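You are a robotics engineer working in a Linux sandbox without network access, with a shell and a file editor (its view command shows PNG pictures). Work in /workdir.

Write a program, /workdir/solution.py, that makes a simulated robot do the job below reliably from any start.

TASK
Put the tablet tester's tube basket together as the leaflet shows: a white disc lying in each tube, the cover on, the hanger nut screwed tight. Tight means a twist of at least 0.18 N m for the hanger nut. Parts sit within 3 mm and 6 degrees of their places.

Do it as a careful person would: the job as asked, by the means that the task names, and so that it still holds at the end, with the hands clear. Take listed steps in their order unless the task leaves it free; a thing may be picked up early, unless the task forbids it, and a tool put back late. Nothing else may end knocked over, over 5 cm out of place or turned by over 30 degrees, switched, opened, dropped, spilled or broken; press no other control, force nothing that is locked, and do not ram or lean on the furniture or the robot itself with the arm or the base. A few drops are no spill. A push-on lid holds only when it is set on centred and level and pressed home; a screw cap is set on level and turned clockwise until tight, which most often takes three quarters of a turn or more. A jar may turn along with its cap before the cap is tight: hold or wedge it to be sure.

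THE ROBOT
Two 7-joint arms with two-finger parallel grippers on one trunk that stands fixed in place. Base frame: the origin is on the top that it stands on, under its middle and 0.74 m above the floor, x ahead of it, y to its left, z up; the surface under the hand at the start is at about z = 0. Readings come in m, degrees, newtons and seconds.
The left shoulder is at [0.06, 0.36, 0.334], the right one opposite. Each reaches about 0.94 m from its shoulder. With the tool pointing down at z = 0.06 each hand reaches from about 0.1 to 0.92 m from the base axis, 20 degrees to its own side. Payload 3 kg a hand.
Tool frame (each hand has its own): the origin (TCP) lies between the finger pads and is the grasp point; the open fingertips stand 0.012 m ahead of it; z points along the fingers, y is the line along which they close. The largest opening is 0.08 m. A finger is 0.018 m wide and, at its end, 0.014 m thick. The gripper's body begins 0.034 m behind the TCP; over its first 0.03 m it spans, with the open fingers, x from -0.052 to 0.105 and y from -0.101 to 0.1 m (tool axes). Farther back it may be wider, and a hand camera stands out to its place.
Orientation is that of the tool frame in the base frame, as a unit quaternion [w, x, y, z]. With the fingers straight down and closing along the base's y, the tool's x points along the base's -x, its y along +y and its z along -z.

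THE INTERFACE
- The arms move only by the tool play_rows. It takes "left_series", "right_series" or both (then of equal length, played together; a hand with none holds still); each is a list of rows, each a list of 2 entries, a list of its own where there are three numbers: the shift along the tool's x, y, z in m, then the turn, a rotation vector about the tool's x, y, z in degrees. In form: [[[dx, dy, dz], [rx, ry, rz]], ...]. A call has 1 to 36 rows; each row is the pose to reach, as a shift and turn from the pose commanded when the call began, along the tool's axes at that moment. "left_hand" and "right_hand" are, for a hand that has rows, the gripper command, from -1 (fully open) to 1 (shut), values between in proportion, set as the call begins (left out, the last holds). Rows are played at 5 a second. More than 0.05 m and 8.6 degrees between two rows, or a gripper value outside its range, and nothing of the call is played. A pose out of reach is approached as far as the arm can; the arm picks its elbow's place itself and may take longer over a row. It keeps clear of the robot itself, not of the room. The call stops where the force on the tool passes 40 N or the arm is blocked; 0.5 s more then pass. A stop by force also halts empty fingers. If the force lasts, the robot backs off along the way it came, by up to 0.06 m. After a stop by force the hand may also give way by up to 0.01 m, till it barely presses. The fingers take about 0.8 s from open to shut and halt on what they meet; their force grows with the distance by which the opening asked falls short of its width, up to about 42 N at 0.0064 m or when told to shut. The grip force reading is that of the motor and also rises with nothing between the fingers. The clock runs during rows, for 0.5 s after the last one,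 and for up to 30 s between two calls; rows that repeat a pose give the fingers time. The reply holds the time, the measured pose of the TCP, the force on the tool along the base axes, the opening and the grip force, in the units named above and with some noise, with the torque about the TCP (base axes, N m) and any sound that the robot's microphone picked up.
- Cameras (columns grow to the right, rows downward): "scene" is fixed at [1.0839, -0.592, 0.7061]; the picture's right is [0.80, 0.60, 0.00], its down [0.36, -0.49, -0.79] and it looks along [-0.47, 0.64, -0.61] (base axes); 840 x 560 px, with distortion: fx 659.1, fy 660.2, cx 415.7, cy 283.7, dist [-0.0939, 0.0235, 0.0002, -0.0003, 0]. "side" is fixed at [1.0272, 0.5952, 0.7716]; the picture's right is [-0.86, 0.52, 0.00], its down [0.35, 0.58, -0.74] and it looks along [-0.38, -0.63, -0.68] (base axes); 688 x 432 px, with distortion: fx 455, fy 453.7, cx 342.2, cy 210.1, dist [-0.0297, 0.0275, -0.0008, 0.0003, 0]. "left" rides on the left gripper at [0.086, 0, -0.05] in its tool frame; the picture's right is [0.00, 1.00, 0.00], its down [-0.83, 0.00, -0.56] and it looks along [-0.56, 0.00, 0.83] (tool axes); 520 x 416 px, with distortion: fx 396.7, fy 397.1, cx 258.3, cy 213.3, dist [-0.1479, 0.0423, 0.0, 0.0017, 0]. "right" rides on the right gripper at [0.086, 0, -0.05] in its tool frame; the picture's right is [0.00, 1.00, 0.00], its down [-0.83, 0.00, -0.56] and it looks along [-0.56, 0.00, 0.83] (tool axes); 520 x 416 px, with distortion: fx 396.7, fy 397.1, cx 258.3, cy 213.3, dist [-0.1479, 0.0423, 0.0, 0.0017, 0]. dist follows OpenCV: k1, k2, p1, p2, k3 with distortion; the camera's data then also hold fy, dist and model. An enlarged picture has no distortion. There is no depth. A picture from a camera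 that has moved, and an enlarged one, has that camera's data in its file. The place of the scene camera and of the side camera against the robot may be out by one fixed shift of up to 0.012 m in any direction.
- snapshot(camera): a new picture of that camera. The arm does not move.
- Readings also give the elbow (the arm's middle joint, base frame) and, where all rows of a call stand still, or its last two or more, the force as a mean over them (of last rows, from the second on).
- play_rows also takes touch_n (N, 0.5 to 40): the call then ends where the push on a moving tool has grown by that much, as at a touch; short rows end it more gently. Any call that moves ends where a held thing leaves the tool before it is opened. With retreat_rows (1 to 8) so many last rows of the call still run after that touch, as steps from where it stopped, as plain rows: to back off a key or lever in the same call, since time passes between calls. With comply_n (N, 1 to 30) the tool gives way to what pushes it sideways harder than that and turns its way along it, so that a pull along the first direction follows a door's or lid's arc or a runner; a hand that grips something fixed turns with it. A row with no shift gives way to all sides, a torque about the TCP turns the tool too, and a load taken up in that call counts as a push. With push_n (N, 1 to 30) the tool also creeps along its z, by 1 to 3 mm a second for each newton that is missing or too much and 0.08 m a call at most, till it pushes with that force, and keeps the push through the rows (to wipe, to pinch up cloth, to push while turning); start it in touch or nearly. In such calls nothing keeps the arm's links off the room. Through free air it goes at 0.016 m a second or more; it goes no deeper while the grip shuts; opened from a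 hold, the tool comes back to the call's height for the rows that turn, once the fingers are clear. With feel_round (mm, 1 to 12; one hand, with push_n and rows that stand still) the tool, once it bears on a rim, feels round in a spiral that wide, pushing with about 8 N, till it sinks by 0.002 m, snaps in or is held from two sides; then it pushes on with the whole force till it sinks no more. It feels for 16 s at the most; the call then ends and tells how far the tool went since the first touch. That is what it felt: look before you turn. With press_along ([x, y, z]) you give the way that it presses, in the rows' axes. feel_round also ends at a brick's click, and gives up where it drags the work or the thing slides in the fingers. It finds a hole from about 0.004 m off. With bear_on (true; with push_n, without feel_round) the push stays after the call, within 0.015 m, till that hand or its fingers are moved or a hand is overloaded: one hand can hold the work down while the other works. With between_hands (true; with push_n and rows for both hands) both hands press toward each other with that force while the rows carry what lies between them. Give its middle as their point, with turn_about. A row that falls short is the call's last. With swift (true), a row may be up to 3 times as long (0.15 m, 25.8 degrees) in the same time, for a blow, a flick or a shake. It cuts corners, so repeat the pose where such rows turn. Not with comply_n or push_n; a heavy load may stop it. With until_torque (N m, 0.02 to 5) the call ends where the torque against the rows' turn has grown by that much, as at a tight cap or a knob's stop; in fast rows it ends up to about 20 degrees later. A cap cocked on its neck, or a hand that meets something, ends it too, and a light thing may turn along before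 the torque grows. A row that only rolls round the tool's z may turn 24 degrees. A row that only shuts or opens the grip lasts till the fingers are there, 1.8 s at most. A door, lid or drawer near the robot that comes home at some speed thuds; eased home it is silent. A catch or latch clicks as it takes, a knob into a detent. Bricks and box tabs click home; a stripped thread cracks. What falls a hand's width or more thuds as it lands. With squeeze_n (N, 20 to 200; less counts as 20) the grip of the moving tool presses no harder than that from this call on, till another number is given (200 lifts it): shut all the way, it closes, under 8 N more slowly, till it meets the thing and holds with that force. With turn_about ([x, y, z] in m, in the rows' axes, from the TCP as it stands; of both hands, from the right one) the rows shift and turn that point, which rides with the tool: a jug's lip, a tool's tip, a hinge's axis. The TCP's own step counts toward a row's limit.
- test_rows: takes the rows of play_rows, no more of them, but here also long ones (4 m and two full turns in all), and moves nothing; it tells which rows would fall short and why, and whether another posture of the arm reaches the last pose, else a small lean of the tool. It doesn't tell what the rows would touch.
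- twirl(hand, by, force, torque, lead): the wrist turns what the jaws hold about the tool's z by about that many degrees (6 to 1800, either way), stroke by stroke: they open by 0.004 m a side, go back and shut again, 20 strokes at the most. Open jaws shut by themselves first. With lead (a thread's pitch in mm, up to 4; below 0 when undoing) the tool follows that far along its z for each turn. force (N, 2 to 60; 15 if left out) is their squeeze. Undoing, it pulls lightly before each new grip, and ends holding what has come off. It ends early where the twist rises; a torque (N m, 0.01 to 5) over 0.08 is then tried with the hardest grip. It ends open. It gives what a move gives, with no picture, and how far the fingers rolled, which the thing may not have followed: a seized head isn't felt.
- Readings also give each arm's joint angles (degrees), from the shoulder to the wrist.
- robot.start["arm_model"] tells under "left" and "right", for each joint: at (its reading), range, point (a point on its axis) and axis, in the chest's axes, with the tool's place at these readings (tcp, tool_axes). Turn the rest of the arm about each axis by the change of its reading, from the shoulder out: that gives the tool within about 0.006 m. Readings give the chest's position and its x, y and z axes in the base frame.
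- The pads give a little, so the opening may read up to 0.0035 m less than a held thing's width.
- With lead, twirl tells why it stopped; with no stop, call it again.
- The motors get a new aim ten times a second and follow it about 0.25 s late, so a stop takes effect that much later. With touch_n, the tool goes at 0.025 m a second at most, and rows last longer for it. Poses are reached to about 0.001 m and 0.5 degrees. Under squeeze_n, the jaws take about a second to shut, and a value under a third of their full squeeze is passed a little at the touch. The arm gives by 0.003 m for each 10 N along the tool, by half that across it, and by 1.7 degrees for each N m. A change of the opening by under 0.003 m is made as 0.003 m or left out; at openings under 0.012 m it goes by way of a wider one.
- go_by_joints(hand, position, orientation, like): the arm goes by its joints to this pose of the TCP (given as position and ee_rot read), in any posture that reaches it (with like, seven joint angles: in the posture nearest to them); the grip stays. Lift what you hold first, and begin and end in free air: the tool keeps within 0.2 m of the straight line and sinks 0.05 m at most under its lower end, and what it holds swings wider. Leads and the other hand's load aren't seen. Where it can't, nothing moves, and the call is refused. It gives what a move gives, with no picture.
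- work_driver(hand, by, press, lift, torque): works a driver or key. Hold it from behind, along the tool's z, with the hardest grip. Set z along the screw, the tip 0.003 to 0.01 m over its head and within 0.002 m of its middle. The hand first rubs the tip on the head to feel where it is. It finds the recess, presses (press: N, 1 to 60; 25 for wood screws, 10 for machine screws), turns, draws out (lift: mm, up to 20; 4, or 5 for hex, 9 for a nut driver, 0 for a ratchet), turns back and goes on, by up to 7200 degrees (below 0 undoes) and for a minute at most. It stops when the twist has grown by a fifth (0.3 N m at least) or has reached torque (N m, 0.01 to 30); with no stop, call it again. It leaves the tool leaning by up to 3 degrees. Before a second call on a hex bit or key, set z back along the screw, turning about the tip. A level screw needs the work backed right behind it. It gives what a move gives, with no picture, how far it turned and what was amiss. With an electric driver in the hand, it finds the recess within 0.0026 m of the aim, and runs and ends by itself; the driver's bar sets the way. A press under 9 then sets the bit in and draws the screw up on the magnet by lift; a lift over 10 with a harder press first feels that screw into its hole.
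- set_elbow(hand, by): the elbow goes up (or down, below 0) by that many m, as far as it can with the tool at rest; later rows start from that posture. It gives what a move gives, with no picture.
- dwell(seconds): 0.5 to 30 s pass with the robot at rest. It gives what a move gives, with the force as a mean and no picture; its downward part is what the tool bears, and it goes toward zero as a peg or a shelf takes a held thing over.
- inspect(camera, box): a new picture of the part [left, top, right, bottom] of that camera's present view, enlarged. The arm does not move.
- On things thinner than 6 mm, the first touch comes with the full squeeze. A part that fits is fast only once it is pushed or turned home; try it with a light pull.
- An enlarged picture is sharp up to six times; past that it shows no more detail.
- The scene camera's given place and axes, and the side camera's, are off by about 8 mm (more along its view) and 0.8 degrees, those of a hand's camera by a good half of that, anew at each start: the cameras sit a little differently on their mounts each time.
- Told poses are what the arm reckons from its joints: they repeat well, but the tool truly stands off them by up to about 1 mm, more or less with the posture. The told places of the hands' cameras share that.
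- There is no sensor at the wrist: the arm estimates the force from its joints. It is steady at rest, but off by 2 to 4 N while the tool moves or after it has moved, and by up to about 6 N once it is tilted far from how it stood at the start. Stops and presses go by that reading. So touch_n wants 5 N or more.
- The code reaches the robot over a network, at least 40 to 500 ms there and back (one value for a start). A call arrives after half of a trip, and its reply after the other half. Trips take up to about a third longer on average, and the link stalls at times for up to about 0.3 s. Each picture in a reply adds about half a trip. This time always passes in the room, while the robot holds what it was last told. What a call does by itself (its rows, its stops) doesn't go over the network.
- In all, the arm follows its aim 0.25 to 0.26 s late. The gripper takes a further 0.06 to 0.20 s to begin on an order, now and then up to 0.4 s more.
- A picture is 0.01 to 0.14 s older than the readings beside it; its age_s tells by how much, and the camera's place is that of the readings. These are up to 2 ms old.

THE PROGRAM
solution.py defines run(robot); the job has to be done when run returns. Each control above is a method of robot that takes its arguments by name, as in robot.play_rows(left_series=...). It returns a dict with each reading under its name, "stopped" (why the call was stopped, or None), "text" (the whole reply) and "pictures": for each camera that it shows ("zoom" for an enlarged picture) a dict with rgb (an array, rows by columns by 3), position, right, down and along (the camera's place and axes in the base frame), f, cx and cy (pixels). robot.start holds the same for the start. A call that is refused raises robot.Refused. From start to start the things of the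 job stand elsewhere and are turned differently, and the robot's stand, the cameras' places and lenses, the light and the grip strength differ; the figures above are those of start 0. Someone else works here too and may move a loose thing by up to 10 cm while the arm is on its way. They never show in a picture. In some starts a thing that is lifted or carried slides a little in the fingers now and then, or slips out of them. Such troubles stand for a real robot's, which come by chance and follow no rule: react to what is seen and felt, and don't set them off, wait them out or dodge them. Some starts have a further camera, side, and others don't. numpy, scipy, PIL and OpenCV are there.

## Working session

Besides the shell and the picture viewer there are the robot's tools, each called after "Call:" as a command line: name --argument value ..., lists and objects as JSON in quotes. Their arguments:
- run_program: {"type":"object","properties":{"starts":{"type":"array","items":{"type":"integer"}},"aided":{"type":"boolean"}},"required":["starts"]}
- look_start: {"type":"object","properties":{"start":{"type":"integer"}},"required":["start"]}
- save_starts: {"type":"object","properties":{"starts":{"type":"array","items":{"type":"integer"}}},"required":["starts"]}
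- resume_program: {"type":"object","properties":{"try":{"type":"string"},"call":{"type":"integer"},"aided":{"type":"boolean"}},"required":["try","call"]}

Start 0 reads:
t: 0.0
left_position: [0.579, 0.2399, 0.3556]
left_ee_rot: [0.0, 0.0, 1.0, 0.0]
left_ft_force: [0.0, 0.0, 0.0]
left_wrist_torque: [0.0, 0.0, 0.0]
left_grip_width: 0.0801
left_finger_force: 0.1
left_joint angles: [8.1, -3.6, 4.8, 119.2, 0.3, 64.3, 12.8]
left_elbow: [0.1208, 0.3439, 0.6551]
right_position: [0.5527, -0.2961, 0.352]
right_ee_rot: [0.0, 0.0, 1.0, 0.0]
right_ft_force: [0.0, 0.0, 0.0]
right_wrist_torque: [0.0, 0.0, 0.0]
right_grip_width: 0.0801
right_finger_force: 0.1
right_joint angles: [3.1, -9.6, 4.1, 126.4, 0.8, 63.1, 6.8]
right_elbow: [0.088, -0.3528, 0.659]
chest position: [0.0, 0.0001, 0.3339]
chest axes: [[1.0, 0.0, 0.0], [0.0, 1.0, 0.0], [0.0, 0.0, 1.0]]
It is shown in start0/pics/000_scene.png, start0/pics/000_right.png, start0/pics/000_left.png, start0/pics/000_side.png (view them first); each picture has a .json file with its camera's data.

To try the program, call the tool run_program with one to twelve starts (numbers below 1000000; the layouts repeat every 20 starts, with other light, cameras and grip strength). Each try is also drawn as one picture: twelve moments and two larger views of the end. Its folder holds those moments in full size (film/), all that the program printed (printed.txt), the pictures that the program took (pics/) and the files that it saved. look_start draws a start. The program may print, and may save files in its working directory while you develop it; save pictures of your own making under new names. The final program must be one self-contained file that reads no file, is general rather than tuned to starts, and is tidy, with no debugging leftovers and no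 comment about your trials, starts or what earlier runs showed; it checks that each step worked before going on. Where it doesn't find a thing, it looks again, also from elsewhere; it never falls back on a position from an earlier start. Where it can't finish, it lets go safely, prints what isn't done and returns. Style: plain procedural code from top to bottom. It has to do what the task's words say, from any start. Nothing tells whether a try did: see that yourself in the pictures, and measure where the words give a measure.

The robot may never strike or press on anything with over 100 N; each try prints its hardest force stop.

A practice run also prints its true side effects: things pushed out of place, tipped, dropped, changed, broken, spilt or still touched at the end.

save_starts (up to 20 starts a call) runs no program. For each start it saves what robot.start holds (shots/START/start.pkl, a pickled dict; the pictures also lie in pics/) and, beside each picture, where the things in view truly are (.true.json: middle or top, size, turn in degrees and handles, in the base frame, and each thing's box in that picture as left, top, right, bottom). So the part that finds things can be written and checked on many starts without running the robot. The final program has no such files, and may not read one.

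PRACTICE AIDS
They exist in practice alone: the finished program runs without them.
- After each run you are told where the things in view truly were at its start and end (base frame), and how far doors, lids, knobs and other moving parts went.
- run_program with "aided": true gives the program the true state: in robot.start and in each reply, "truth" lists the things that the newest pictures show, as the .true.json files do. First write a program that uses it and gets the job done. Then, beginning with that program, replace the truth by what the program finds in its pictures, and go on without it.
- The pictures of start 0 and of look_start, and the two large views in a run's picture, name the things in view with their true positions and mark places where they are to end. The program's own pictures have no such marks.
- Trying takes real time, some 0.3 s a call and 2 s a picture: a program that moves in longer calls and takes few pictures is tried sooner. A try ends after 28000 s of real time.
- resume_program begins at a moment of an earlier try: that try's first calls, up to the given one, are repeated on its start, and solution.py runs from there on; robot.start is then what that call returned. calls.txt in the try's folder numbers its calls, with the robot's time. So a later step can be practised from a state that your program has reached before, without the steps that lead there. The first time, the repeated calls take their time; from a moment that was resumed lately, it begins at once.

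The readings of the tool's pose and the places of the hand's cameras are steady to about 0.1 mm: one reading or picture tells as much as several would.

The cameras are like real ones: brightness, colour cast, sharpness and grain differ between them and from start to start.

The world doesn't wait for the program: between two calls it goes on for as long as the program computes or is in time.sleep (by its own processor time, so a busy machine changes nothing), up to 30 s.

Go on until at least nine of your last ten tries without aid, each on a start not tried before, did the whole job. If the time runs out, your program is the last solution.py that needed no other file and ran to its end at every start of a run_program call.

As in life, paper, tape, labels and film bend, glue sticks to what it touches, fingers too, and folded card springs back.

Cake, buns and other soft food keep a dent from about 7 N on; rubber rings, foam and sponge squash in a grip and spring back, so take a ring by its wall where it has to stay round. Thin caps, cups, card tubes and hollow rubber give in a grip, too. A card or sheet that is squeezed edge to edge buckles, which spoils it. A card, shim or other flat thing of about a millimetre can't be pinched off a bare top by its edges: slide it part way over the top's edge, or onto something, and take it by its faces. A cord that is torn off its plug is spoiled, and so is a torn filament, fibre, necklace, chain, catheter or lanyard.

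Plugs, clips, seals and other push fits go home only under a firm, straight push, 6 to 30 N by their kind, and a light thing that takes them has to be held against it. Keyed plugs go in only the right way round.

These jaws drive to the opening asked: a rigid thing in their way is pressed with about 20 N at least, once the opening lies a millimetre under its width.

```bash
cd /workdir; ls -laR . | head -60; cat start0/pics/*.json; nproc; free -g; python3 -c "import cv2, scipy, numpy; print(cv2.__version__, scipy.__version__, numpy.__version__)"; pip list 2>/dev/null
```

```text
.:
total 16
drwxr-xr-x  4 agent agent 4096 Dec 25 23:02 .
drwxr-xr-x 22 root  root  4096 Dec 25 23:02 ..
drwxr-xr-x  2 agent agent 4096 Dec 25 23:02 pics
drwxr-xr-x  3 agent agent 4096 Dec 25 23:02 start0

./pics:
total 8
drwxr-xr-x 2 agent agent 4096 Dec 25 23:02 .
drwxr-xr-x 4 agent agent 4096 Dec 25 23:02 ..

./start0:
total 12
drwxr-xr-x 3 agent agent 4096 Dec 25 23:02 .
drwxr-xr-x 4 agent agent 4096 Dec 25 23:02 ..
drwxr-xr-x 2 agent agent 4096 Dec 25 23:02 pics

./start0/pics:
total 1616
drwxr-xr-x 2 agent agent   4096 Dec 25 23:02 .
drwxr-xr-x 3 agent agent   4096 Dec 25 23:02 ..
-rw-r--r-- 1 agent agent    268 Jan  1  1970 000_left.json
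-rw-r--r-- 1 agent agent 306752 Jan  1  1970 000_left.png
-rw-r--r-- 1 agent agent    273 Jan  1  1970 000_right.json
-rw-r--r-- 1 agent agent 226943 Jan  1  1970 000_right.png
-rw-r--r-- 1 agent agent    274 Jan  1  1970 000_scene.json
-rw-r--r-- 1 agent agent 689933 Jan  1  1970 000_scene.png
-rw-r--r-- 1 agent agent    277 Jan  1  1970 000_side.json
-rw-r--r-- 1 agent agent 400459 Jan  1  1970 000_side.png
{"position": [0.4926, 0.2406, 0.4064], "right": [0.0, 1.0, -0.0006], "down": [0.8275, 0.0003, 0.5614], "along": [0.5614, -0.0005, -0.8275], "f": 396.7, "cx": 258.3, "cy": 213.3, "fy": 397.1, "dist": [-0.1479, 0.0423, 0.0, 0.0017, 0], "model": "radial", "age_s": 0.047}{"position": [0.4659, -0.2954, 0.4024], "right": [0.0011, 1.0, -0.0011], "down": [0.8275, -0.0003, 0.5613], "along": [0.5613, -0.0015, -0.8275], "f": 396.7, "cx": 258.3, "cy": 213.3, "fy": 397.1, "dist": [-0.1479, 0.0423, 0.0, 0.0017, 0], "model": "radial", "age_s": 0.041}{"position": [1.0839, -0.592, 0.7061], "right": [0.8014, 0.5982, 0.0], "down": [0.3636, -0.4872, -0.794], "along": [-0.4749, 0.6363, -0.6079], "f": 659.1, "cx": 415.7, "cy": 283.7, "fy": 660.2, "dist": [-0.0939, 0.0235, 0.0002, -0.0003, 0], "model": "radial", "age_s": 0.04}{"position": [1.0272, 0.5952, 0.7716], "right": [-0.8557, 0.5175, 0.0], "down": [0.3498, 0.5783, -0.7371], "along": [-0.3815, -0.6307, -0.6758], "f": 455.0, "cx": 342.2, "cy": 210.1, "fy": 453.7, "dist": [-0.0297, 0.0275, -0.0008, 0.0003, 0], "model": "radial", "age_s": 0.021}2
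               total        used        free      shared  buff/cache   available
Mem:               3           0           3           0           0           3
Swap:              0           0           0
4.12.0 1.16.1 2.3.5
```

View /workdir/start0/pics/000_scene.png

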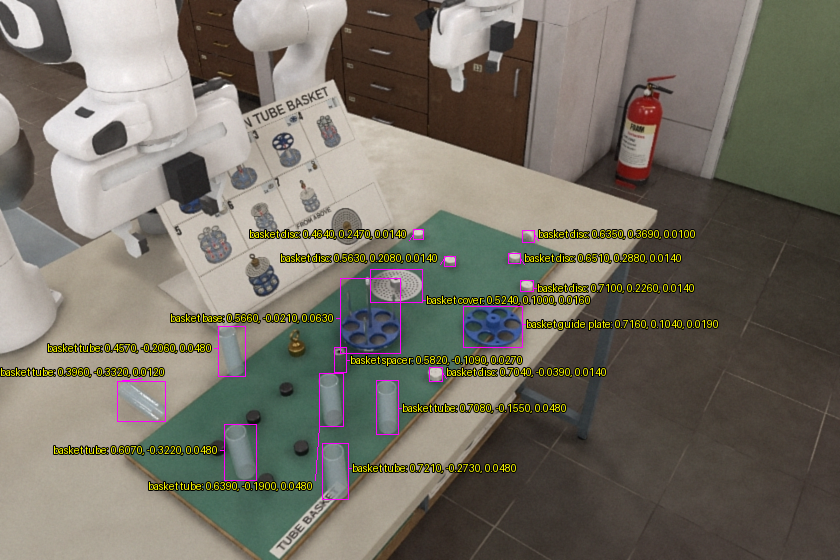

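View /workdir/start0/pics/000_right.png

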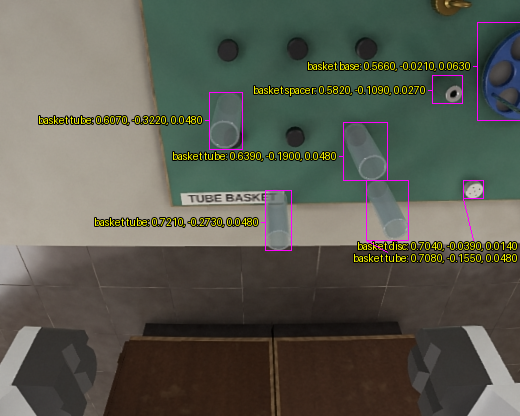

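View /workdir/start0/pics/000_left.png

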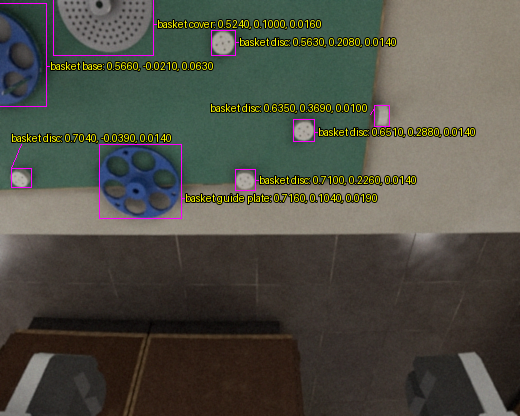

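View /workdir/start0/pics/000_side.png

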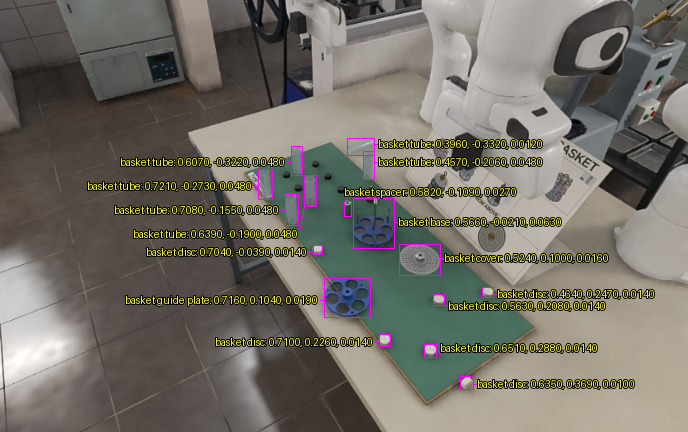

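Call:
save_starts --starts '[0,1,2,3,4,5,6,7,8,9,10,11,12,13,14,15,16,17,18,19]'

```text
shots/0: start.pkl, pics/000_scene.true.json, pics/000_right.true.json, pics/000_left.true.json, pics/000_side.true.json
shots/1: start.pkl, pics/000_scene.true.json, pics/000_right.true.json, pics/000_left.true.json, pics/000_side.true.json
shots/2: start.pkl, pics/000_scene.true.json, pics/000_right.true.json, pics/000_left.true.json, pics/000_side.true.json
shots/3: start.pkl, pics/000_scene.true.json, pics/000_right.true.json, pics/000_left.true.json, pics/000_side.true.json
shots/4: start.pkl, pics/000_scene.true.json, pics/000_right.true.json, pics/000_left.true.json, pics/000_side.true.json
shots/5: start.pkl, pics/000_scene.true.json, pics/000_right.true.json, pics/000_left.true.json, pics/000_side.true.json
shots/6: start.pkl, pics/000_scene.true.json, pics/000_right.true.json, pics/000_left.true.json, pics/000_side.true.json
shots/7: start.pkl, pics/000_scene.true.json, pics/000_right.true.json, pics/000_left.true.json, pics/000_side.true.json
shots/8: start.pkl, pics/000_scene.true.json, pics/000_right.true.json, pics/000_left.true.json, pics/000_side.true.json
shots/9: start.pkl, pics/000_scene.true.json, pics/000_right.true.json, pics/000_left.true.json, pics/000_side.true.json
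shots/10: start.pkl, pics/000_scene.true.json, pics/000_right.true.json, pics/000_left.true.json, pics/000_side.true.json
shots/11: start.pkl, pics/000_scene.true.json, pics/000_right.true.json, pics/000_left.true.json, pics/000_side.true.json
shots/12: start.pkl, pics/000_scene.true.json, pics/000_right.true.json, pics/000_left.true.json, pics/000_side.true.json
shots/13: start.pkl, pics/000_scene.true.json, pics/000_right.true.json, pics/000_left.true.json, pics/000_side.true.json
shots/14: start.pkl, pics/000_scene.true.json, pics/000_right.true.json, pics/000_left.true.json, pics/000_side.true.json
shots/15: start.pkl, pics/000_scene.true.json, pics/000_right.true.json, pics/000_left.true.json, pics/000_side.true.json
shots/16: start.pkl, pics/000_scene.true.json, pics/000_right.true.json, pics/000_left.true.json, pics/000_side.true.json
shots/17: start.pkl, pics/000_scene.true.json, pics/000_right.true.json, pics/000_left.true.json, pics/000_side.true.json
shots/18: start.pkl, pics/000_scene.true.json, pics/000_right.true.json, pics/000_left.true.json, pics/000_side.true.json
shots/19: start.pkl, pics/000_scene.true.json, pics/000_right.true.json, pics/000_left.true.json, pics/000_side.true.json
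```

```bash
cd /workdir; ls -la shots/0 shots/0/pics; cat shots/0/pics/000_scene.true.json; python3 -c "
import pickle
d=pickle.load(open('shots/0/start.pkl','rb'))
for k,v in d.items():
    if k=='pictures':
        for c,p in v.items(): print(c,{a:(b if a!='rgb' else b.shape) for a,b in p.items()})
    else: print(k,repr(v))
"
```

```text
shots/0:
total 3536
drwxr-xr-x  3 agent agent    4096 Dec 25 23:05 .
drwxr-xr-x 22 agent agent    4096 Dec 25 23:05 ..
drwxr-xr-x  2 agent agent    4096 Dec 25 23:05 pics
-rw-r--r--  1 agent agent 3606235 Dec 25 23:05 start.pkl

shots/0/pics:
total 1620
drwxr-xr-x 2 agent agent   4096 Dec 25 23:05 .
drwxr-xr-x 3 agent agent   4096 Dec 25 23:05 ..
-rw-r--r-- 1 agent agent    268 Jan  1  1970 000_left.json
-rw-r--r-- 1 agent agent 311861 Jan  1  1970 000_left.png
-rw-r--r-- 1 agent agent   2556 Jan  1  1970 000_left.true.json
-rw-r--r-- 1 agent agent    273 Jan  1  1970 000_right.json
-rw-r--r-- 1 agent agent 223799 Jan  1  1970 000_right.png
-rw-r--r-- 1 agent agent   2534 Jan  1  1970 000_right.true.json
-rw-r--r-- 1 agent agent    274 Jan  1  1970 000_scene.json
-rw-r--r-- 1 agent agent 688879 Jan  1  1970 000_scene.png
-rw-r--r-- 1 agent agent   2798 Jan  1  1970 000_scene.true.json
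-rw-r--r-- 1 agent agent    277 Jan  1  1970 000_side.json
-rw-r--r-- 1 agent agent 381135 Jan  1  1970 000_side.png
-rw-r--r-- 1 agent agent   2798 Jan  1  1970 000_side.true.json
{"time_s": 0.0, "things": [{"name": "basket base", "centre": [0.566, -0.021, 0.063], "size": [0.094, 0.094, 0.108], "yaw": 91.0, "tilt": 0, "foot_top_z": [0.009, 0.117], "box": [340, 278, 400, 353]}, {"name": "basket spacer", "centre": [0.582, -0.109, 0.027], "size": [0.016, 0.016, 0.036], "yaw": -110.0, "tilt": 0, "foot_top_z": [0.009, 0.045], "box": [334, 347, 346, 372]}, {"name": "basket guide plate", "centre": [0.716, 0.104, 0.019], "size": [0.094, 0.094, 0.02], "yaw": -139.0, "tilt": 0, "foot_top_z": [0.009, 0.029], "box": [463, 306, 522, 347]}, {"name": "basket tube", "centre": [0.396, -0.332, 0.012], "size": [0.026, 0.026, 0.078], "yaw": -89.0, "tilt": 90, "foot_top_z": [-0.003, 0.028], "box": [117, 381, 165, 421]}, {"name": "basket disc", "centre": [0.635, 0.369, 0.01], "size": [0.021, 0.021, 0.01], "yaw": 1.0, "tilt": 90, "foot_top_z": [-0.004, 0.025], "box": [522, 230, 534, 242]}, {"name": "basket tube", "centre": [0.639, -0.19, 0.048], "size": [0.026, 0.026, 0.078], "yaw": -39.0, "tilt": 0, "foot_top_z": [0.009, 0.087], "box": [319, 373, 343, 426]}, {"name": "basket disc", "centre": [0.704, -0.039, 0.014], "size": [0.021, 0.021, 0.01], "yaw": -147.0, "tilt": 0, "foot_top_z": [0.009, 0.019], "box": [429, 367, 442, 381]}, {"name": "basket tube", "centre": [0.457, -0.206, 0.048], "size": [0.026, 0.026, 0.078], "yaw": 75.0, "tilt": 0, "foot_top_z": [0.009, 0.087], "box": [218, 326, 245, 376]}, {"name": "basket disc", "centre": [0.651, 0.288, 0.014], "size": [0.021, 0.021, 0.01], "yaw": -35.0, "tilt": 0, "foot_top_z": [0.009, 0.019], "box": [508, 253, 520, 263]}, {"name": "basket tube",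 "centre": [0.607, -0.322, 0.048], "size": [0.026, 0.026, 0.078], "yaw": 50.0, "tilt": 0, "foot_top_z": [0.009, 0.087], "box": [224, 424, 256, 480]}, {"name": "basket disc", "centre": [0.563, 0.208, 0.014], "size": [0.021, 0.021, 0.01], "yaw": 15.0, "tilt": 0, "foot_top_z": [0.009, 0.019], "box": [444, 256, 455, 266]}, {"name": "basket tube", "centre": [0.721, -0.273, 0.048], "size": [0.026, 0.026, 0.078], "yaw": 7.0, "tilt": 0, "foot_top_z": [0.009, 0.087], "box": [322, 443, 348, 499]}, {"name": "basket disc", "centre": [0.71, 0.226, 0.014], "size": [0.021, 0.021, 0.01], "yaw": 56.0, "tilt": 0, "foot_top_z": [0.009, 0.019], "box": [520, 280, 533, 291]}, {"name": "basket tube", "centre": [0.708, -0.155, 0.048], "size": [0.026, 0.026, 0.078], "yaw": 109.0, "tilt": 0, "foot_top_z": [0.009, 0.087], "box": [376, 380, 398, 434]}, {"name": "basket disc", "centre": [0.464, 0.247, 0.014], "size": [0.021, 0.021, 0.01], "yaw": -143.0, "tilt": 0, "foot_top_z": [0.009, 0.019], "box": [413, 229, 423, 239]}, {"name": "basket cover", "centre": [0.524, 0.1, 0.016], "size": [0.09, 0.09, 0.014], "yaw": 86.0, "tilt": 0, "foot_top_z": [0.009, 0.024], "box": [370, 269, 422, 302]}]}stopped None
text 't: 0.0\nleft_position: [0.579, 0.2399, 0.3556]\nleft_ee_rot: [0.0, 0.0, 1.0, 0.0]\nleft_ft_force: [0.0, 0.0, 0.0]\nleft_wrist_torque: [0.0, 0.0, 0.0]\nleft_grip_width: 0.0801\nleft_finger_force: 0.1\nleft_joint angles: [8.1, -3.6, 4.8, 119.2, 0.3, 64.3, 12.8]\nleft_elbow: [0.1208, 0.3439, 0.6551]\nright_position: [0.5527, -0.2961, 0.352]\nright_ee_rot: [0.0, 0.0, 1.0, 0.0]\nright_ft_force: [0.0, 0.0, 0.0]\nright_wrist_torque: [0.0, 0.0, 0.0]\nright_grip_width: 0.0801\nright_finger_force: 0.1\nright_joint angles: [3.1, -9.6, 4.1, 126.4, 0.8, 63.1, 6.8]\nright_elbow: [0.088, -0.3528, 0.659]\nchest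 position: [0.0, 0.0001, 0.3339]\nchest axes: [[1.0, 0.0, 0.0], [0.0, 1.0, 0.0], [0.0, 0.0, 1.0]]'
t 0.0
left_position [0.579, 0.2399, 0.3556]
left_ee_rot [0.0, 0.0, 1.0, 0.0]
left_ft_force [0.0, 0.0, 0.0]
left_wrist_torque [0.0, 0.0, 0.0]
left_grip_width 0.0801
left_finger_force 0.1
left_joint angles [8.1, -3.6, 4.8, 119.2, 0.3, 64.3, 12.8]
left_elbow [0.1208, 0.3439, 0.6551]
right_position [0.5527, -0.2961, 0.352]
right_ee_rot [0.0, 0.0, 1.0, 0.0]
right_ft_force [0.0, 0.0, 0.0]
right_wrist_torque [0.0, 0.0, 0.0]
right_grip_width 0.0801
right_finger_force 0.1
right_joint angles [3.1, -9.6, 4.1, 126.4, 0.8, 63.1, 6.8]
right_elbow [0.088, -0.3528, 0.659]
chest position [0.0, 0.0001, 0.3339]
chest axes [[1.0, 0.0, 0.0], [0.0, 1.0, 0.0], [0.0, 0.0, 1.0]]
scene {'position': array([ 1.0839, -0.592 ,  0.7061]), 'right': array([0.8014, 0.5982, 0.    ]), 'down': array([ 0.3636, -0.4872, -0.794 ]), 'along': array([-0.4749,  0.6363, -0.6079]), 'f': 659.1, 'cx': 415.7, 'cy': 283.7, 'fy': 660.2, 'dist': array([-0.0939,  0.0235,  0.0002, -0.0003,  0.    ]), 'model': 'radial', 'age_s': 0.04, 'rgb': (560, 840, 3)}
right {'position': array([ 0.4659, -0.2954,  0.4024]), 'right': array([ 0.0011,  1.    , -0.0011]), 'down': array([ 8.275e-01, -3.000e-04,  5.613e-01]), 'along': array([ 0.5613, -0.0015, -0.8275]), 'f': 396.7, 'cx': 258.3, 'cy': 213.3, 'fy': 397.1, 'dist': array([-0.1479,  0.0423,  0.    ,  0.0017,  0.    ]), 'model': 'radial', 'age_s': 0.041, 'rgb': (416, 520, 3)}
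left {'position': array([0.4926, 0.2406, 0.4064]), 'right': array([ 0.e+00,  1.e+00, -6.e-04]), 'down': array([8.275e-01, 3.000e-04, 5.614e-01]), 'along': array([ 5.614e-01, -5.000e-04, -8.275e-01]), 'f': 396.7, 'cx': 258.3, 'cy': 213.3, 'fy': 397.1, 'dist': array([-0.1479,  0.0423,  0.    ,  0.0017,  0.    ]), 'model': 'radial', 'age_s': 0.047, 'rgb': (416, 520, 3)}
side {'position': array([1.0272, 0.5952, 0.7716]), 'right': array([-0.8557,  0.5175,  0.    ]), 'down': array([ 0.3498,  0.5783, -0.7371]), 'along': array([-0.3815, -0.6307, -0.6758]), 'f': 455.0, 'cx': 342.2, 'cy': 210.1, 'fy': 453.7, 'dist': array([-0.0297,  0.0275, -0.0008,  0.0003,  0.    ]), 'model': 'radial', 'age_s': 0.021, 'rgb': (432, 688, 3)}
arm_model {'left': {'at': [8.15, -3.58, 4.79, 119.24, 0.31, 64.32, 12.8], 'range': [[-164.0, 164.0], [-99.0, 99.0], [-164.0, 164.0], [6.0, 174.0], [-164.0, 164.0], [-33.0, 179.0], [-209.0, 119.0]], 'point': [[0.06, 0.36, 0.0], [0.06, 0.36, 0.0], [0.0405, 0.3628, 0.3154], [0.1207, 0.3444, 0.3205], [0.493, 0.2594, 0.2285], [0.493, 0.2594, 0.2285], [0.5788, 0.24, 0.1215]], 'axis': [[0.0, 0.0, -1.0], [0.1417, 0.9899, 0.0], [0.0618, -0.0088, -0.9981], [0.2236, 0.9747, 0.0052], [-0.8789, 0.1994, 0.4332], [0.2213, 0.9752, 0.0003], [-0.0002, -0.0002, 1.0]], 'slides': [False, False, False, False, False, False, False], 'tcp': [0.5789, 0.24, 0.0215], 'tool_axes': [[-1.0, -0.0002, -0.0002], [-0.0002, 1.0, 0.0002], [0.0002, 0.0002, -1.0]]}, 'right': {'at': [3.06, -9.55, 4.14, 126.43, 0.76, 63.1, 6.82], 'range': [[-164.0, 164.0], [-99.0, 99.0], [-164.0, 164.0], [6.0, 174.0], [-164.0, 164.0], [-33.0, 179.0], [-209.0, 119.0]], 'point': [[0.06, -0.36, 0.0], [0.06, -0.36, 0.0], [0.0076, -0.3628, 0.3117], [0.0883, -0.3525, 0.3253], [0.4653, -0.3065, 0.2252], [0.4653, -0.3065, 0.2252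], [0.5527, -0.2961, 0.1182]], 'axis': [[0.0, 0.0, 1.0], [-0.0533, 0.9986, 0.0], [-0.1657, -0.0089, 0.9861], [-0.1243, 0.9922, -0.012], [0.8856, 0.1055, -0.4524], [-0.1184, 0.993, -0.0002], [0.0001, -0.0002, -1.0]], 'slides': [False, False, False, False, False, False, False], 'tcp': [0.5527, -0.2961, 0.0182], 'tool_axes': [[-1.0, 0.0004, -0.0001], [0.0004, 1.0, -0.0002], [0.0001, -0.0002, -1.0]]}}
```

```bash
cd /workdir; python3 -c "
import json,pickle
for s in range(20):
    d=pickle.load(open(f'shots/{s}/start.pkl','rb'))
    print('---',s, list(d['pictures']), d['left_position'], d['right_position'], d['chest position'], d['arm_model']['left']['point'][0], {c:(p['rgb'].shape,p['f']) for c,p in d['pictures'].items()})
    print('   scene',d['pictures']['scene']['position'], 'side', d['pictures'].get('side',{}).get('position'))
    T={}
    for c in d['pictures']:
        for t in json.load(open(f'shots/{s}/pics/000_{c}.true.json'))['things']:
            T[(t['name'],tuple(t['centre']))]=t
    for k in sorted(T):
        t=T[k]; print('   ',t['name'][7:],t['centre'],t['size'],t['yaw'],t['tilt'],t['foot_top_z'], {a:b for a,b in t.items() if a not in ('name','centre','size','yaw','tilt','foot_top_z','box')} or '')
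" > all_truth.txt; head -80 all_truth.txt; grep -A1 -- '---' all_truth.txt
```

```text
--- 0 ['scene', 'right', 'left', 'side'] [0.579, 0.2399, 0.3556] [0.5527, -0.2961, 0.352] [0.0, 0.0001, 0.3339] [0.06, 0.36, 0.0] {'scene': ((560, 840, 3), 659.1), 'right': ((416, 520, 3), 396.7), 'left': ((416, 520, 3), 396.7), 'side': ((432, 688, 3), 455.0)}
   scene [ 1.0839 -0.592   0.7061] side [1.0272 0.5952 0.7716]
    base [0.566, -0.021, 0.063] [0.094, 0.094, 0.108] 91.0 0 [0.009, 0.117] 
    cover [0.524, 0.1, 0.016] [0.09, 0.09, 0.014] 86.0 0 [0.009, 0.024] 
    disc [0.464, 0.247, 0.014] [0.021, 0.021, 0.01] -143.0 0 [0.009, 0.019] 
    disc [0.563, 0.208, 0.014] [0.021, 0.021, 0.01] 15.0 0 [0.009, 0.019] 
    disc [0.635, 0.369, 0.01] [0.021, 0.021, 0.01] 1.0 90 [-0.004, 0.025] 
    disc [0.651, 0.288, 0.014] [0.021, 0.021, 0.01] -35.0 0 [0.009, 0.019] 
    disc [0.704, -0.039, 0.014] [0.021, 0.021, 0.01] -147.0 0 [0.009, 0.019] 
    disc [0.71, 0.226, 0.014] [0.021, 0.021, 0.01] 56.0 0 [0.009, 0.019] 
    guide plate [0.716, 0.104, 0.019] [0.094, 0.094, 0.02] -139.0 0 [0.009, 0.029] 
    spacer [0.582, -0.109, 0.027] [0.016, 0.016, 0.036] -110.0 0 [0.009, 0.045] 
    tube [0.396, -0.332, 0.012] [0.026, 0.026, 0.078] -89.0 90 [-0.003, 0.028] 
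    tube [0.457, -0.206, 0.048] [0.026, 0.026, 0.078] 75.0 0 [0.009, 0.087] 
    tube [0.607, -0.322, 0.048] [0.026, 0.026, 0.078] 50.0 0 [0.009, 0.087] 
    tube [0.639, -0.19, 0.048] [0.026, 0.026, 0.078] -39.0 0 [0.009, 0.087] 
    tube [0.708, -0.155, 0.048] [0.026, 0.026, 0.078] 109.0 0 [0.009, 0.087] 
    tube [0.721, -0.273, 0.048] [0.026, 0.026, 0.078] 7.0 0 [0.009, 0.087] 
--- 1 ['scene', 'right', 'left', 'side'] [0.5306, 0.1961, 0.3058] [0.5333, -0.167, 0.3608] [-0.0001, -0.0, 0.3339] [0.06, 0.36, 0.0] {'scene': ((560, 840, 3), 547.7), 'right': ((416, 520, 3), 396.7), 'left': ((416, 520, 3), 396.7), 'side': ((432, 688, 3), 569.0)}
   scene [1.1325 0.4777 0.7467] side [ 1.2629 -0.7267  0.9639]
    base [0.504, 0.013, 0.063] [0.094, 0.094, 0.108] 158.0 0 [0.009, 0.117] 
    cover [0.412, 0.158, 0.016] [0.09, 0.09, 0.014] 135.0 0 [0.009, 0.024] 
    disc [0.468, 0.293, 0.014] [0.021, 0.021, 0.01] 34.0 0 [0.009, 0.019] 
    disc [0.544, 0.222, 0.014] [0.021, 0.021, 0.01] 160.0 0 [0.009, 0.019] 
    disc [0.558, 0.145, 0.014] [0.021, 0.021, 0.01] -17.0 0 [0.009, 0.019] 
    disc [0.581, 0.411, 0.01] [0.021, 0.021, 0.01] 129.0 44 [-0.003, 0.023] 
    disc [0.588, 0.2, 0.014] [0.021, 0.021, 0.01] -152.0 0 [0.009, 0.019] 
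    disc [0.668, 0.368, 0.014] [0.021, 0.021, 0.01] 47.0 0 [0.009, 0.019] 
    guide plate [0.684, 0.157, 0.018] [0.094, 0.094, 0.02] 159.0 10 [-0.002, 0.038] 
    spacer [0.597, -0.021, 0.027] [0.016, 0.016, 0.036] 61.0 0 [0.009, 0.045] 
    tube [0.336, -0.081, 0.013] [0.026, 0.026, 0.078] 92.0 90 [-0.004, 0.03] 
    tube [0.408, -0.268, 0.048] [0.026, 0.026, 0.078] 97.0 0 [0.009, 0.087] 
    tube [0.465, -0.173, 0.048] [0.026, 0.026, 0.078] -143.0 0 [0.009, 0.087] 
    tube [0.473, -0.398, 0.039] [0.026, 0.026, 0.078] -148.0 0 [0.0, 0.078] 
    tube [0.518, -0.211, 0.048] [0.026, 0.026, 0.078] 36.0 0 [0.009, 0.087] 
    tube [0.716, 0.029, 0.012] [0.026, 0.026, 0.078] -87.0 90 [-0.003, 0.028] 
--- 2 ['scene', 'right', 'left', 'side'] [0.5067, 0.2633, 0.3511] [0.6665, -0.1264, 0.2665] [0.0001, -0.0001, 0.3338] [0.06, 0.36, 0.0] {'scene': ((560, 840, 3), 692.5), 'right': ((416, 520, 3), 396.7), 'left': ((416, 520, 3), 396.7), 'side': ((432, 688, 3), 522.2)}
   scene [1.0246 0.9973 0.9865] side [-0.0996  0.0965  0.7677]
    base [0.601, 0.09, 0.063] [0.094, 0.094, 0.108] 179.0 0 [0.009, 0.117] 
    cover [0.591, 0.264, 0.016] [0.09, 0.09, 0.014] -74.0 0 [0.009, 0.024] 
    disc [0.453, 0.288, 0.014] [0.021, 0.021, 0.01] -120.0 0 [0.009, 0.019] 
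    disc [0.462, 0.371, 0.014] [0.021, 0.021, 0.01] -35.0 0 [0.009, 0.019] 
    disc [0.551, 0.349, 0.014] [0.021, 0.021, 0.01] -90.0 0 [0.009, 0.019] 
    disc [0.67, 0.464, 0.01] [0.021, 0.021, 0.01] -180.0 90 [-0.004, 0.025] 
    disc [0.699, 0.4, 0.014] [0.021, 0.021, 0.01] -65.0 0 [0.009, 0.019] 
    disc [0.718, 0.047, 0.014] [0.021, 0.021, 0.01] -4.0 0 [0.009, 0.019] 
    guide plate [0.736, 0.179, 0.017] [0.094, 0.094, 0.02] -123.0 9 [-0.003, 0.037] 
    spacer [0.569, 0.0, 0.027] [0.016, 0.016, 0.036] -83.0 0 [0.009, 0.045] 
    tube [0.404, -0.037, 0.012] [0.026, 0.026, 0.078] -104.0 90 [-0.006, 0.031] 
    tube [0.47, -0.155, 0.048] [0.026, 0.026, 0.078] 60.0 0 [0.009, 0.087] 
    tube [0.486, -0.246, 0.048] [0.026, 0.026, 0.078] 11.0 0 [0.009, 0.087] 
    tube [0.699, -0.175, 0.048] [0.026, 0.026, 0.078] 68.0 0 [0.009, 0.087] 
    tube [0.706, -0.285, 0.048] [0.026, 0.026, 0.078] -28.0 0 [0.009, 0.087] 
    tube [0.716, -0.029, 0.048] [0.026, 0.026, 0.078] -106.0 0 [0.009, 0.087] 
--- 3 ['scene', 'right', 'left', 'side'] [0.4812, 0.1929, 0.3599] [0.5943, -0.2743, 0.3444] [-0.0, 0.0001, 0.334] [0.06, 0.36, 0.0] {'scene': ((560, 840, 3), 658.4), 'right': ((416, 520, 3), 396.7), 'left': ((416, 520, 3), 396.7), 'side': ((432, 688, 3), 550.0)}
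   scene [1.1575 0.4664 0.7946] side [ 0.5759 -0.7671  0.7935]
    base [0.672, -0.025, 0.063] [0.094, 0.094, 0.108] 41.0 0 [0.009, 0.117] 
    cover [0.583, 0.35, 0.016] [0.09, 0.09, 0.014] 152.0 0 [0.009, 0.024] 
    disc [0.426, -0.062, 0.005] [0.021, 0.021, 0.01] 59.0 180 [0.0, 0.01] 
    disc [0.44, 0.2, 0.01] [0.021, 0.021, 0.01] 134.0 45 [-0.003, 0.024] 
    disc [0.49, 0.25, 0.014] [0.021, 0.021, 0.01] -152.0 0 [0.009, 0.019] 
    disc [0.504, 0.14, 0.014] [0.021, 0.021, 0.01] -31.0 0 [0.009, 0.019] 
    disc [0.702, 0.196, 0.014] [0.021, 0.021, 0.01] 98.0 0 [0.009, 0.019] 
    disc [0.721, 0.075, 0.014] [0.021, 0.021, 0.01] 92.0 0 [0.009, 0.019] 
    guide plate [0.64, 0.11, 0.019] [0.094, 0.094, 0.02] 90.0 0 [0.009, 0.029] 
    spacer [0.541, -0.081, 0.027] [0.016, 0.016, 0.036] -100.0 0 [0.009, 0.045] 
    tube [0.471, 0.068, 0.048] [0.026, 0.026, 0.078] -69.0 0 [0.009, 0.087] 
    tube [0.491, -0.166, 0.048] [0.026, 0.026, 0.078] 78.0 0 [0.009, 0.087] 
    tube [0.607, -0.268, 0.048] [0.026, 0.026, 0.078] -138.0 0 [0.009, 0.087] 
    tube [0.646, -0.402, 0.048] [0.026, 0.026, 0.078] -30.0 0 [0.009, 0.087] 
    tube [0.681, -0.286, 0.048] [0.026, 0.026, 0.078] 152.0 0 [0.009, 0.087] 
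    tube [0.705, -0.169, 0.048] [0.026, 0.026, 0.078] -66.0 0 [0.009, 0.087] 
--- 4 ['scene', 'right', 'left', 'side'] [0.5173, 0.2459, 0.286] [0.5949, -0.1999, 0.2741] [-0.0001, -0.0001, 0.3341] [0.06, 0.36, 0.0] {'scene': ((560, 840, 3), 639.6), 'right': ((416, 520, 3), 396.7), 'left': ((416, 520, 3), 396.7), 'side': ((432, 688, 3), 569.0)}
   scene [1.0527 0.5572 0.7136] side [1.4271 1.0178 1.1719]
    base [0.576, 0.028, 0.063] [0.094, 0.094, 0.108] 89.0 0 [0.009, 0.117] 
    cover [0.544, 0.225, 0.016] [0.09, 0.09, 0.014] 8.0 0 [0.009, 0.024] 
    disc [0.462, 0.252, 0.014] [0.021, 0.021, 0.01] -15.0 0 [0.009, 0.019] 
    disc [0.485, 0.125, 0.014] [0.021, 0.021, 0.01] -32.0 0 [0.009, 0.019] 
    disc [0.51, 0.365, 0.014] [0.021, 0.021, 0.01] 118.0 0 [0.009, 0.019] 
    disc [0.578, 0.366, 0.014] [0.021, 0.021, 0.01] 154.0 0 [0.009, 0.019] 
--- 0 ['scene', 'right', 'left', 'side'] [0.579, 0.2399, 0.3556] [0.5527, -0.2961, 0.352] [0.0, 0.0001, 0.3339] [0.06, 0.36, 0.0] {'scene': ((560, 840, 3), 659.1), 'right': ((416, 520, 3), 396.7), 'left': ((416, 520, 3), 396.7), 'side': ((432, 688, 3), 455.0)}
   scene [ 1.0839 -0.592   0.7061] side [1.0272 0.5952 0.7716]
--
--- 1 ['scene', 'right', 'left', 'side'] [0.5306, 0.1961, 0.3058] [0.5333, -0.167, 0.3608] [-0.0001, -0.0, 0.3339] [0.06, 0.36, 0.0] {'scene': ((560, 840, 3), 547.7), 'right': ((416, 520, 3), 396.7), 'left': ((416, 520, 3), 396.7), 'side': ((432, 688, 3), 569.0)}
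   scene [1.1325 0.4777 0.7467] side [ 1.2629 -0.7267  0.9639]
--
--- 2 ['scene', 'right', 'left', 'side'] [0.5067, 0.2633, 0.3511] [0.6665, -0.1264, 0.2665] [0.0001, -0.0001, 0.3338] [0.06, 0.36, 0.0] {'scene': ((560, 840, 3), 692.5), 'right': ((416, 520, 3), 396.7), 'left': ((416, 520, 3), 396.7), 'side': ((432, 688, 3), 522.2)}
   scene [1.0246 0.9973 0.9865] side [-0.0996  0.0965  0.7677]
--
--- 3 ['scene', 'right', 'left', 'side'] [0.4812, 0.1929, 0.3599] [0.5943, -0.2743, 0.3444] [-0.0, 0.0001, 0.334] [0.06, 0.36, 0.0] {'scene': ((560, 840, 3), 658.4), 'right': ((416, 520, 3), 396.7), 'left': ((416, 520, 3), 396.7), 'side': ((432, 688, 3), 550.0)}
   scene [1.1575 0.4664 0.7946] side [ 0.5759 -0.7671  0.7935]
--
--- 4 ['scene', 'right', 'left', 'side'] [0.5173, 0.2459, 0.286] [0.5949, -0.1999, 0.2741] [-0.0001, -0.0001, 0.3341] [0.06, 0.36, 0.0] {'scene': ((560, 840, 3), 639.6), 'right': ((416, 520, 3), 396.7), 'left': ((416, 520, 3), 396.7), 'side': ((432, 688, 3), 569.0)}
   scene [1.0527 0.5572 0.7136] side [1.4271 1.0178 1.1719]
--
--- 5 ['scene', 'right', 'left', 'side'] [0.5929, 0.2784, 0.3289] [0.5434, -0.2384, 0.3117] [-0.0001, 0.0, 0.334] [0.06, 0.36, 0.0] {'scene': ((560, 840, 3), 635.1), 'right': ((416, 520, 3), 396.7), 'left': ((416, 520, 3), 396.7), 'side': ((432, 688, 3), 490.1)}
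   scene [1.1093 0.4983 0.7632] side [0.0494 0.0164 0.8246]
--
--- 6 ['scene', 'right', 'left', 'side'] [0.468, 0.2297, 0.3023] [0.5457, -0.1697, 0.2984] [-0.0001, -0.0002, 0.3341] [0.06, 0.36, 0.0] {'scene': ((560, 840, 3), 692.5), 'right': ((416, 520, 3), 396.7), 'left': ((416, 520, 3), 396.7), 'side': ((432, 688, 3), 435.6)}
   scene [1.0453 0.6842 1.1664] side [ 1.0718 -0.591   0.6594]
--
--- 7 ['scene', 'right', 'left', 'side'] [0.6023, 0.2925, 0.3248] [0.5756, -0.1842, 0.3182] [0.0001, -0.0001, 0.334] [0.06, 0.36, 0.0] {'scene': ((560, 840, 3), 692.5), 'right': ((416, 520, 3), 396.7), 'left': ((416, 520, 3), 396.7), 'side': ((432, 688, 3), 569.0)}
   scene [ 1.2245 -0.4179  0.6192] side [1.3052 0.9055 0.79  ]
--
--- 8 ['scene', 'right', 'left', 'side'] [0.5203, 0.1675, 0.3101] [0.5196, -0.2405, 0.2669] [0.0, 0.0001, 0.334] [0.06, 0.36, 0.0] {'scene': ((560, 840, 3), 529.6), 'right': ((416, 520, 3), 396.7), 'left': ((416, 520, 3), 396.7), 'side': ((432, 688, 3), 569.0)}
   scene [0.7239 0.7638 0.6453] side [ 1.3098 -0.9     0.8196]
--
--- 9 ['scene', 'right', 'left', 'side'] [0.6092, 0.3143, 0.2646] [0.5114, -0.2651, 0.3233] [0.0001, -0.0001, 0.3341] [0.06, 0.36, 0.0] {'scene': ((560, 840, 3), 578.6), 'right': ((416, 520, 3), 396.7), 'left': ((416, 520, 3), 396.7), 'side': ((432, 688, 3), 518.0)}
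   scene [1.1623 0.4518 0.686 ] side [ 0.8552 -0.7494  0.6861]
--
--- 10 ['scene', 'right', 'left', 'side'] [0.6071, 0.2534, 0.313] [0.5398, -0.2527, 0.3464] [-0.0001, 0.0001, 0.334] [0.06, 0.36, 0.0] {'scene': ((560, 840, 3), 645.3), 'right': ((416, 520, 3), 396.7), 'left': ((416, 520, 3), 396.7), 'side': ((432, 688, 3), 569.0)}
   scene [ 1.1772 -0.4068  0.7008] side [0.8009 0.9575 0.9059]
--
--- 11 ['scene', 'right', 'left', 'side'] [0.5123, 0.2636, 0.2742] [0.588, -0.2019, 0.2607] [0.0001, 0.0, 0.334] [0.06, 0.36, 0.0] {'scene': ((560, 840, 3), 553.0), 'right': ((416, 520, 3), 396.7), 'left': ((416, 520, 3), 396.7), 'side': ((432, 688, 3), 569.0)}
   scene [1.0495 0.651  0.6825] side [1.4051 1.1469 1.1189]
--
--- 12 ['scene', 'right', 'left', 'side'] [0.4573, 0.2396, 0.3437] [0.5165, -0.212, 0.3417] [-0.0, -0.0001, 0.3339] [0.06, 0.36, 0.0] {'scene': ((560, 840, 3), 569.6), 'right': ((416, 520, 3), 396.7), 'left': ((416, 520, 3), 396.7), 'side': ((432, 688, 3), 498.7)}
   scene [0.8356 0.7545 0.62  ] side [ 0.9276 -0.6419  0.6203]
--
--- 13 ['scene', 'right', 'left', 'side'] [0.6173, 0.2812, 0.3432] [0.5513, -0.2348, 0.2616] [-0.0002, 0.0001, 0.3337] [0.06, 0.36, 0.0] {'scene': ((560, 840, 3), 692.5), 'right': ((416, 520, 3), 396.7), 'left': ((416, 520, 3), 396.7), 'side': ((432, 688, 3), 484.6)}
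   scene [ 1.2841 -0.7953  0.8663] side [-0.0397  0.2704  0.6964]
--
--- 14 ['scene', 'right', 'left', 'side'] [0.5295, 0.1304, 0.2936] [0.5202, -0.3223, 0.2736] [0.0001, -0.0, 0.3341] [0.06, 0.36, 0.0] {'scene': ((560, 840, 3), 567.6), 'right': ((416, 520, 3), 396.7), 'left': ((416, 520, 3), 396.7), 'side': ((432, 688, 3), 569.0)}
   scene [0.9789 0.6331 0.7069] side [ 1.1226 -0.538   0.7083]
--
--- 15 ['scene', 'right', 'left', 'side'] [0.5687, 0.1217, 0.2755] [0.568, -0.3684, 0.2985] [-0.0001, 0.0001, 0.334] [0.06, 0.36, 0.0] {'scene': ((560, 840, 3), 630.8), 'right': ((416, 520, 3), 396.7), 'left': ((416, 520, 3), 396.7), 'side': ((432, 688, 3), 490.8)}
   scene [ 1.2036 -0.554   0.6314] side [0.8209 0.7323 0.6311]
--
--- 16 ['scene', 'right', 'left', 'side'] [0.5088, 0.219, 0.2846] [0.5207, -0.2547, 0.2992] [0.0001, 0.0, 0.334] [0.06, 0.36, 0.0] {'scene': ((560, 840, 3), 692.5), 'right': ((416, 520, 3), 396.7), 'left': ((416, 520, 3), 396.7), 'side': ((432, 688, 3), 546.6)}
   scene [1.2381 0.8329 0.7782] side [ 0.8923 -0.6379  0.6075]
--
--- 17 ['scene', 'right', 'left', 'side'] [0.5149, 0.1011, 0.3614] [0.4708, -0.3117, 0.2923] [-0.0001, -0.0001, 0.334] [0.06, 0.36, 0.0] {'scene': ((560, 840, 3), 692.5), 'right': ((416, 520, 3), 396.7), 'left': ((416, 520, 3), 396.7), 'side': ((432, 688, 3), 496.4)}
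   scene [0.9778 0.9274 0.8119] side [ 0.9925 -0.7786  0.6358]
--
--- 18 ['scene', 'right', 'left', 'side'] [0.6054, 0.1864, 0.2925] [0.5575, -0.2521, 0.3497] [0.0001, -0.0, 0.334] [0.06, 0.36, 0.0] {'scene': ((560, 840, 3), 658.2), 'right': ((416, 520, 3), 396.7), 'left': ((416, 520, 3), 396.7), 'side': ((432, 688, 3), 569.0)}
   scene [ 1.175  -0.5782  0.6439] side [1.057  0.9378 0.8242]
--
--- 19 ['scene', 'right', 'left', 'side'] [0.6012, 0.2251, 0.3555] [0.5496, -0.3354, 0.303] [-0.0, 0.0001, 0.3339] [0.06, 0.36, 0.0] {'scene': ((560, 840, 3), 596.5), 'right': ((416, 520, 3), 396.7), 'left': ((416, 520, 3), 396.7), 'side': ((432, 688, 3), 444.6)}
   scene [1.061  0.3902 0.8628] side [ 1.0671 -0.4033  0.8622]
```

```bash
cd /workdir; mkdir -p v; python3 -c "
import cv2,numpy as np
for k in range(5):
    ims=[cv2.resize(cv2.imread(f'shots/{s}/pics/000_scene.png'),(840,560)) for s in range(4*k,4*k+4)]
    cv2.imwrite(f'v/m{k}.png',np.vstack([np.hstack(ims[:2]),np.hstack(ims[2:])]))
"
```

```text
(no output)
```

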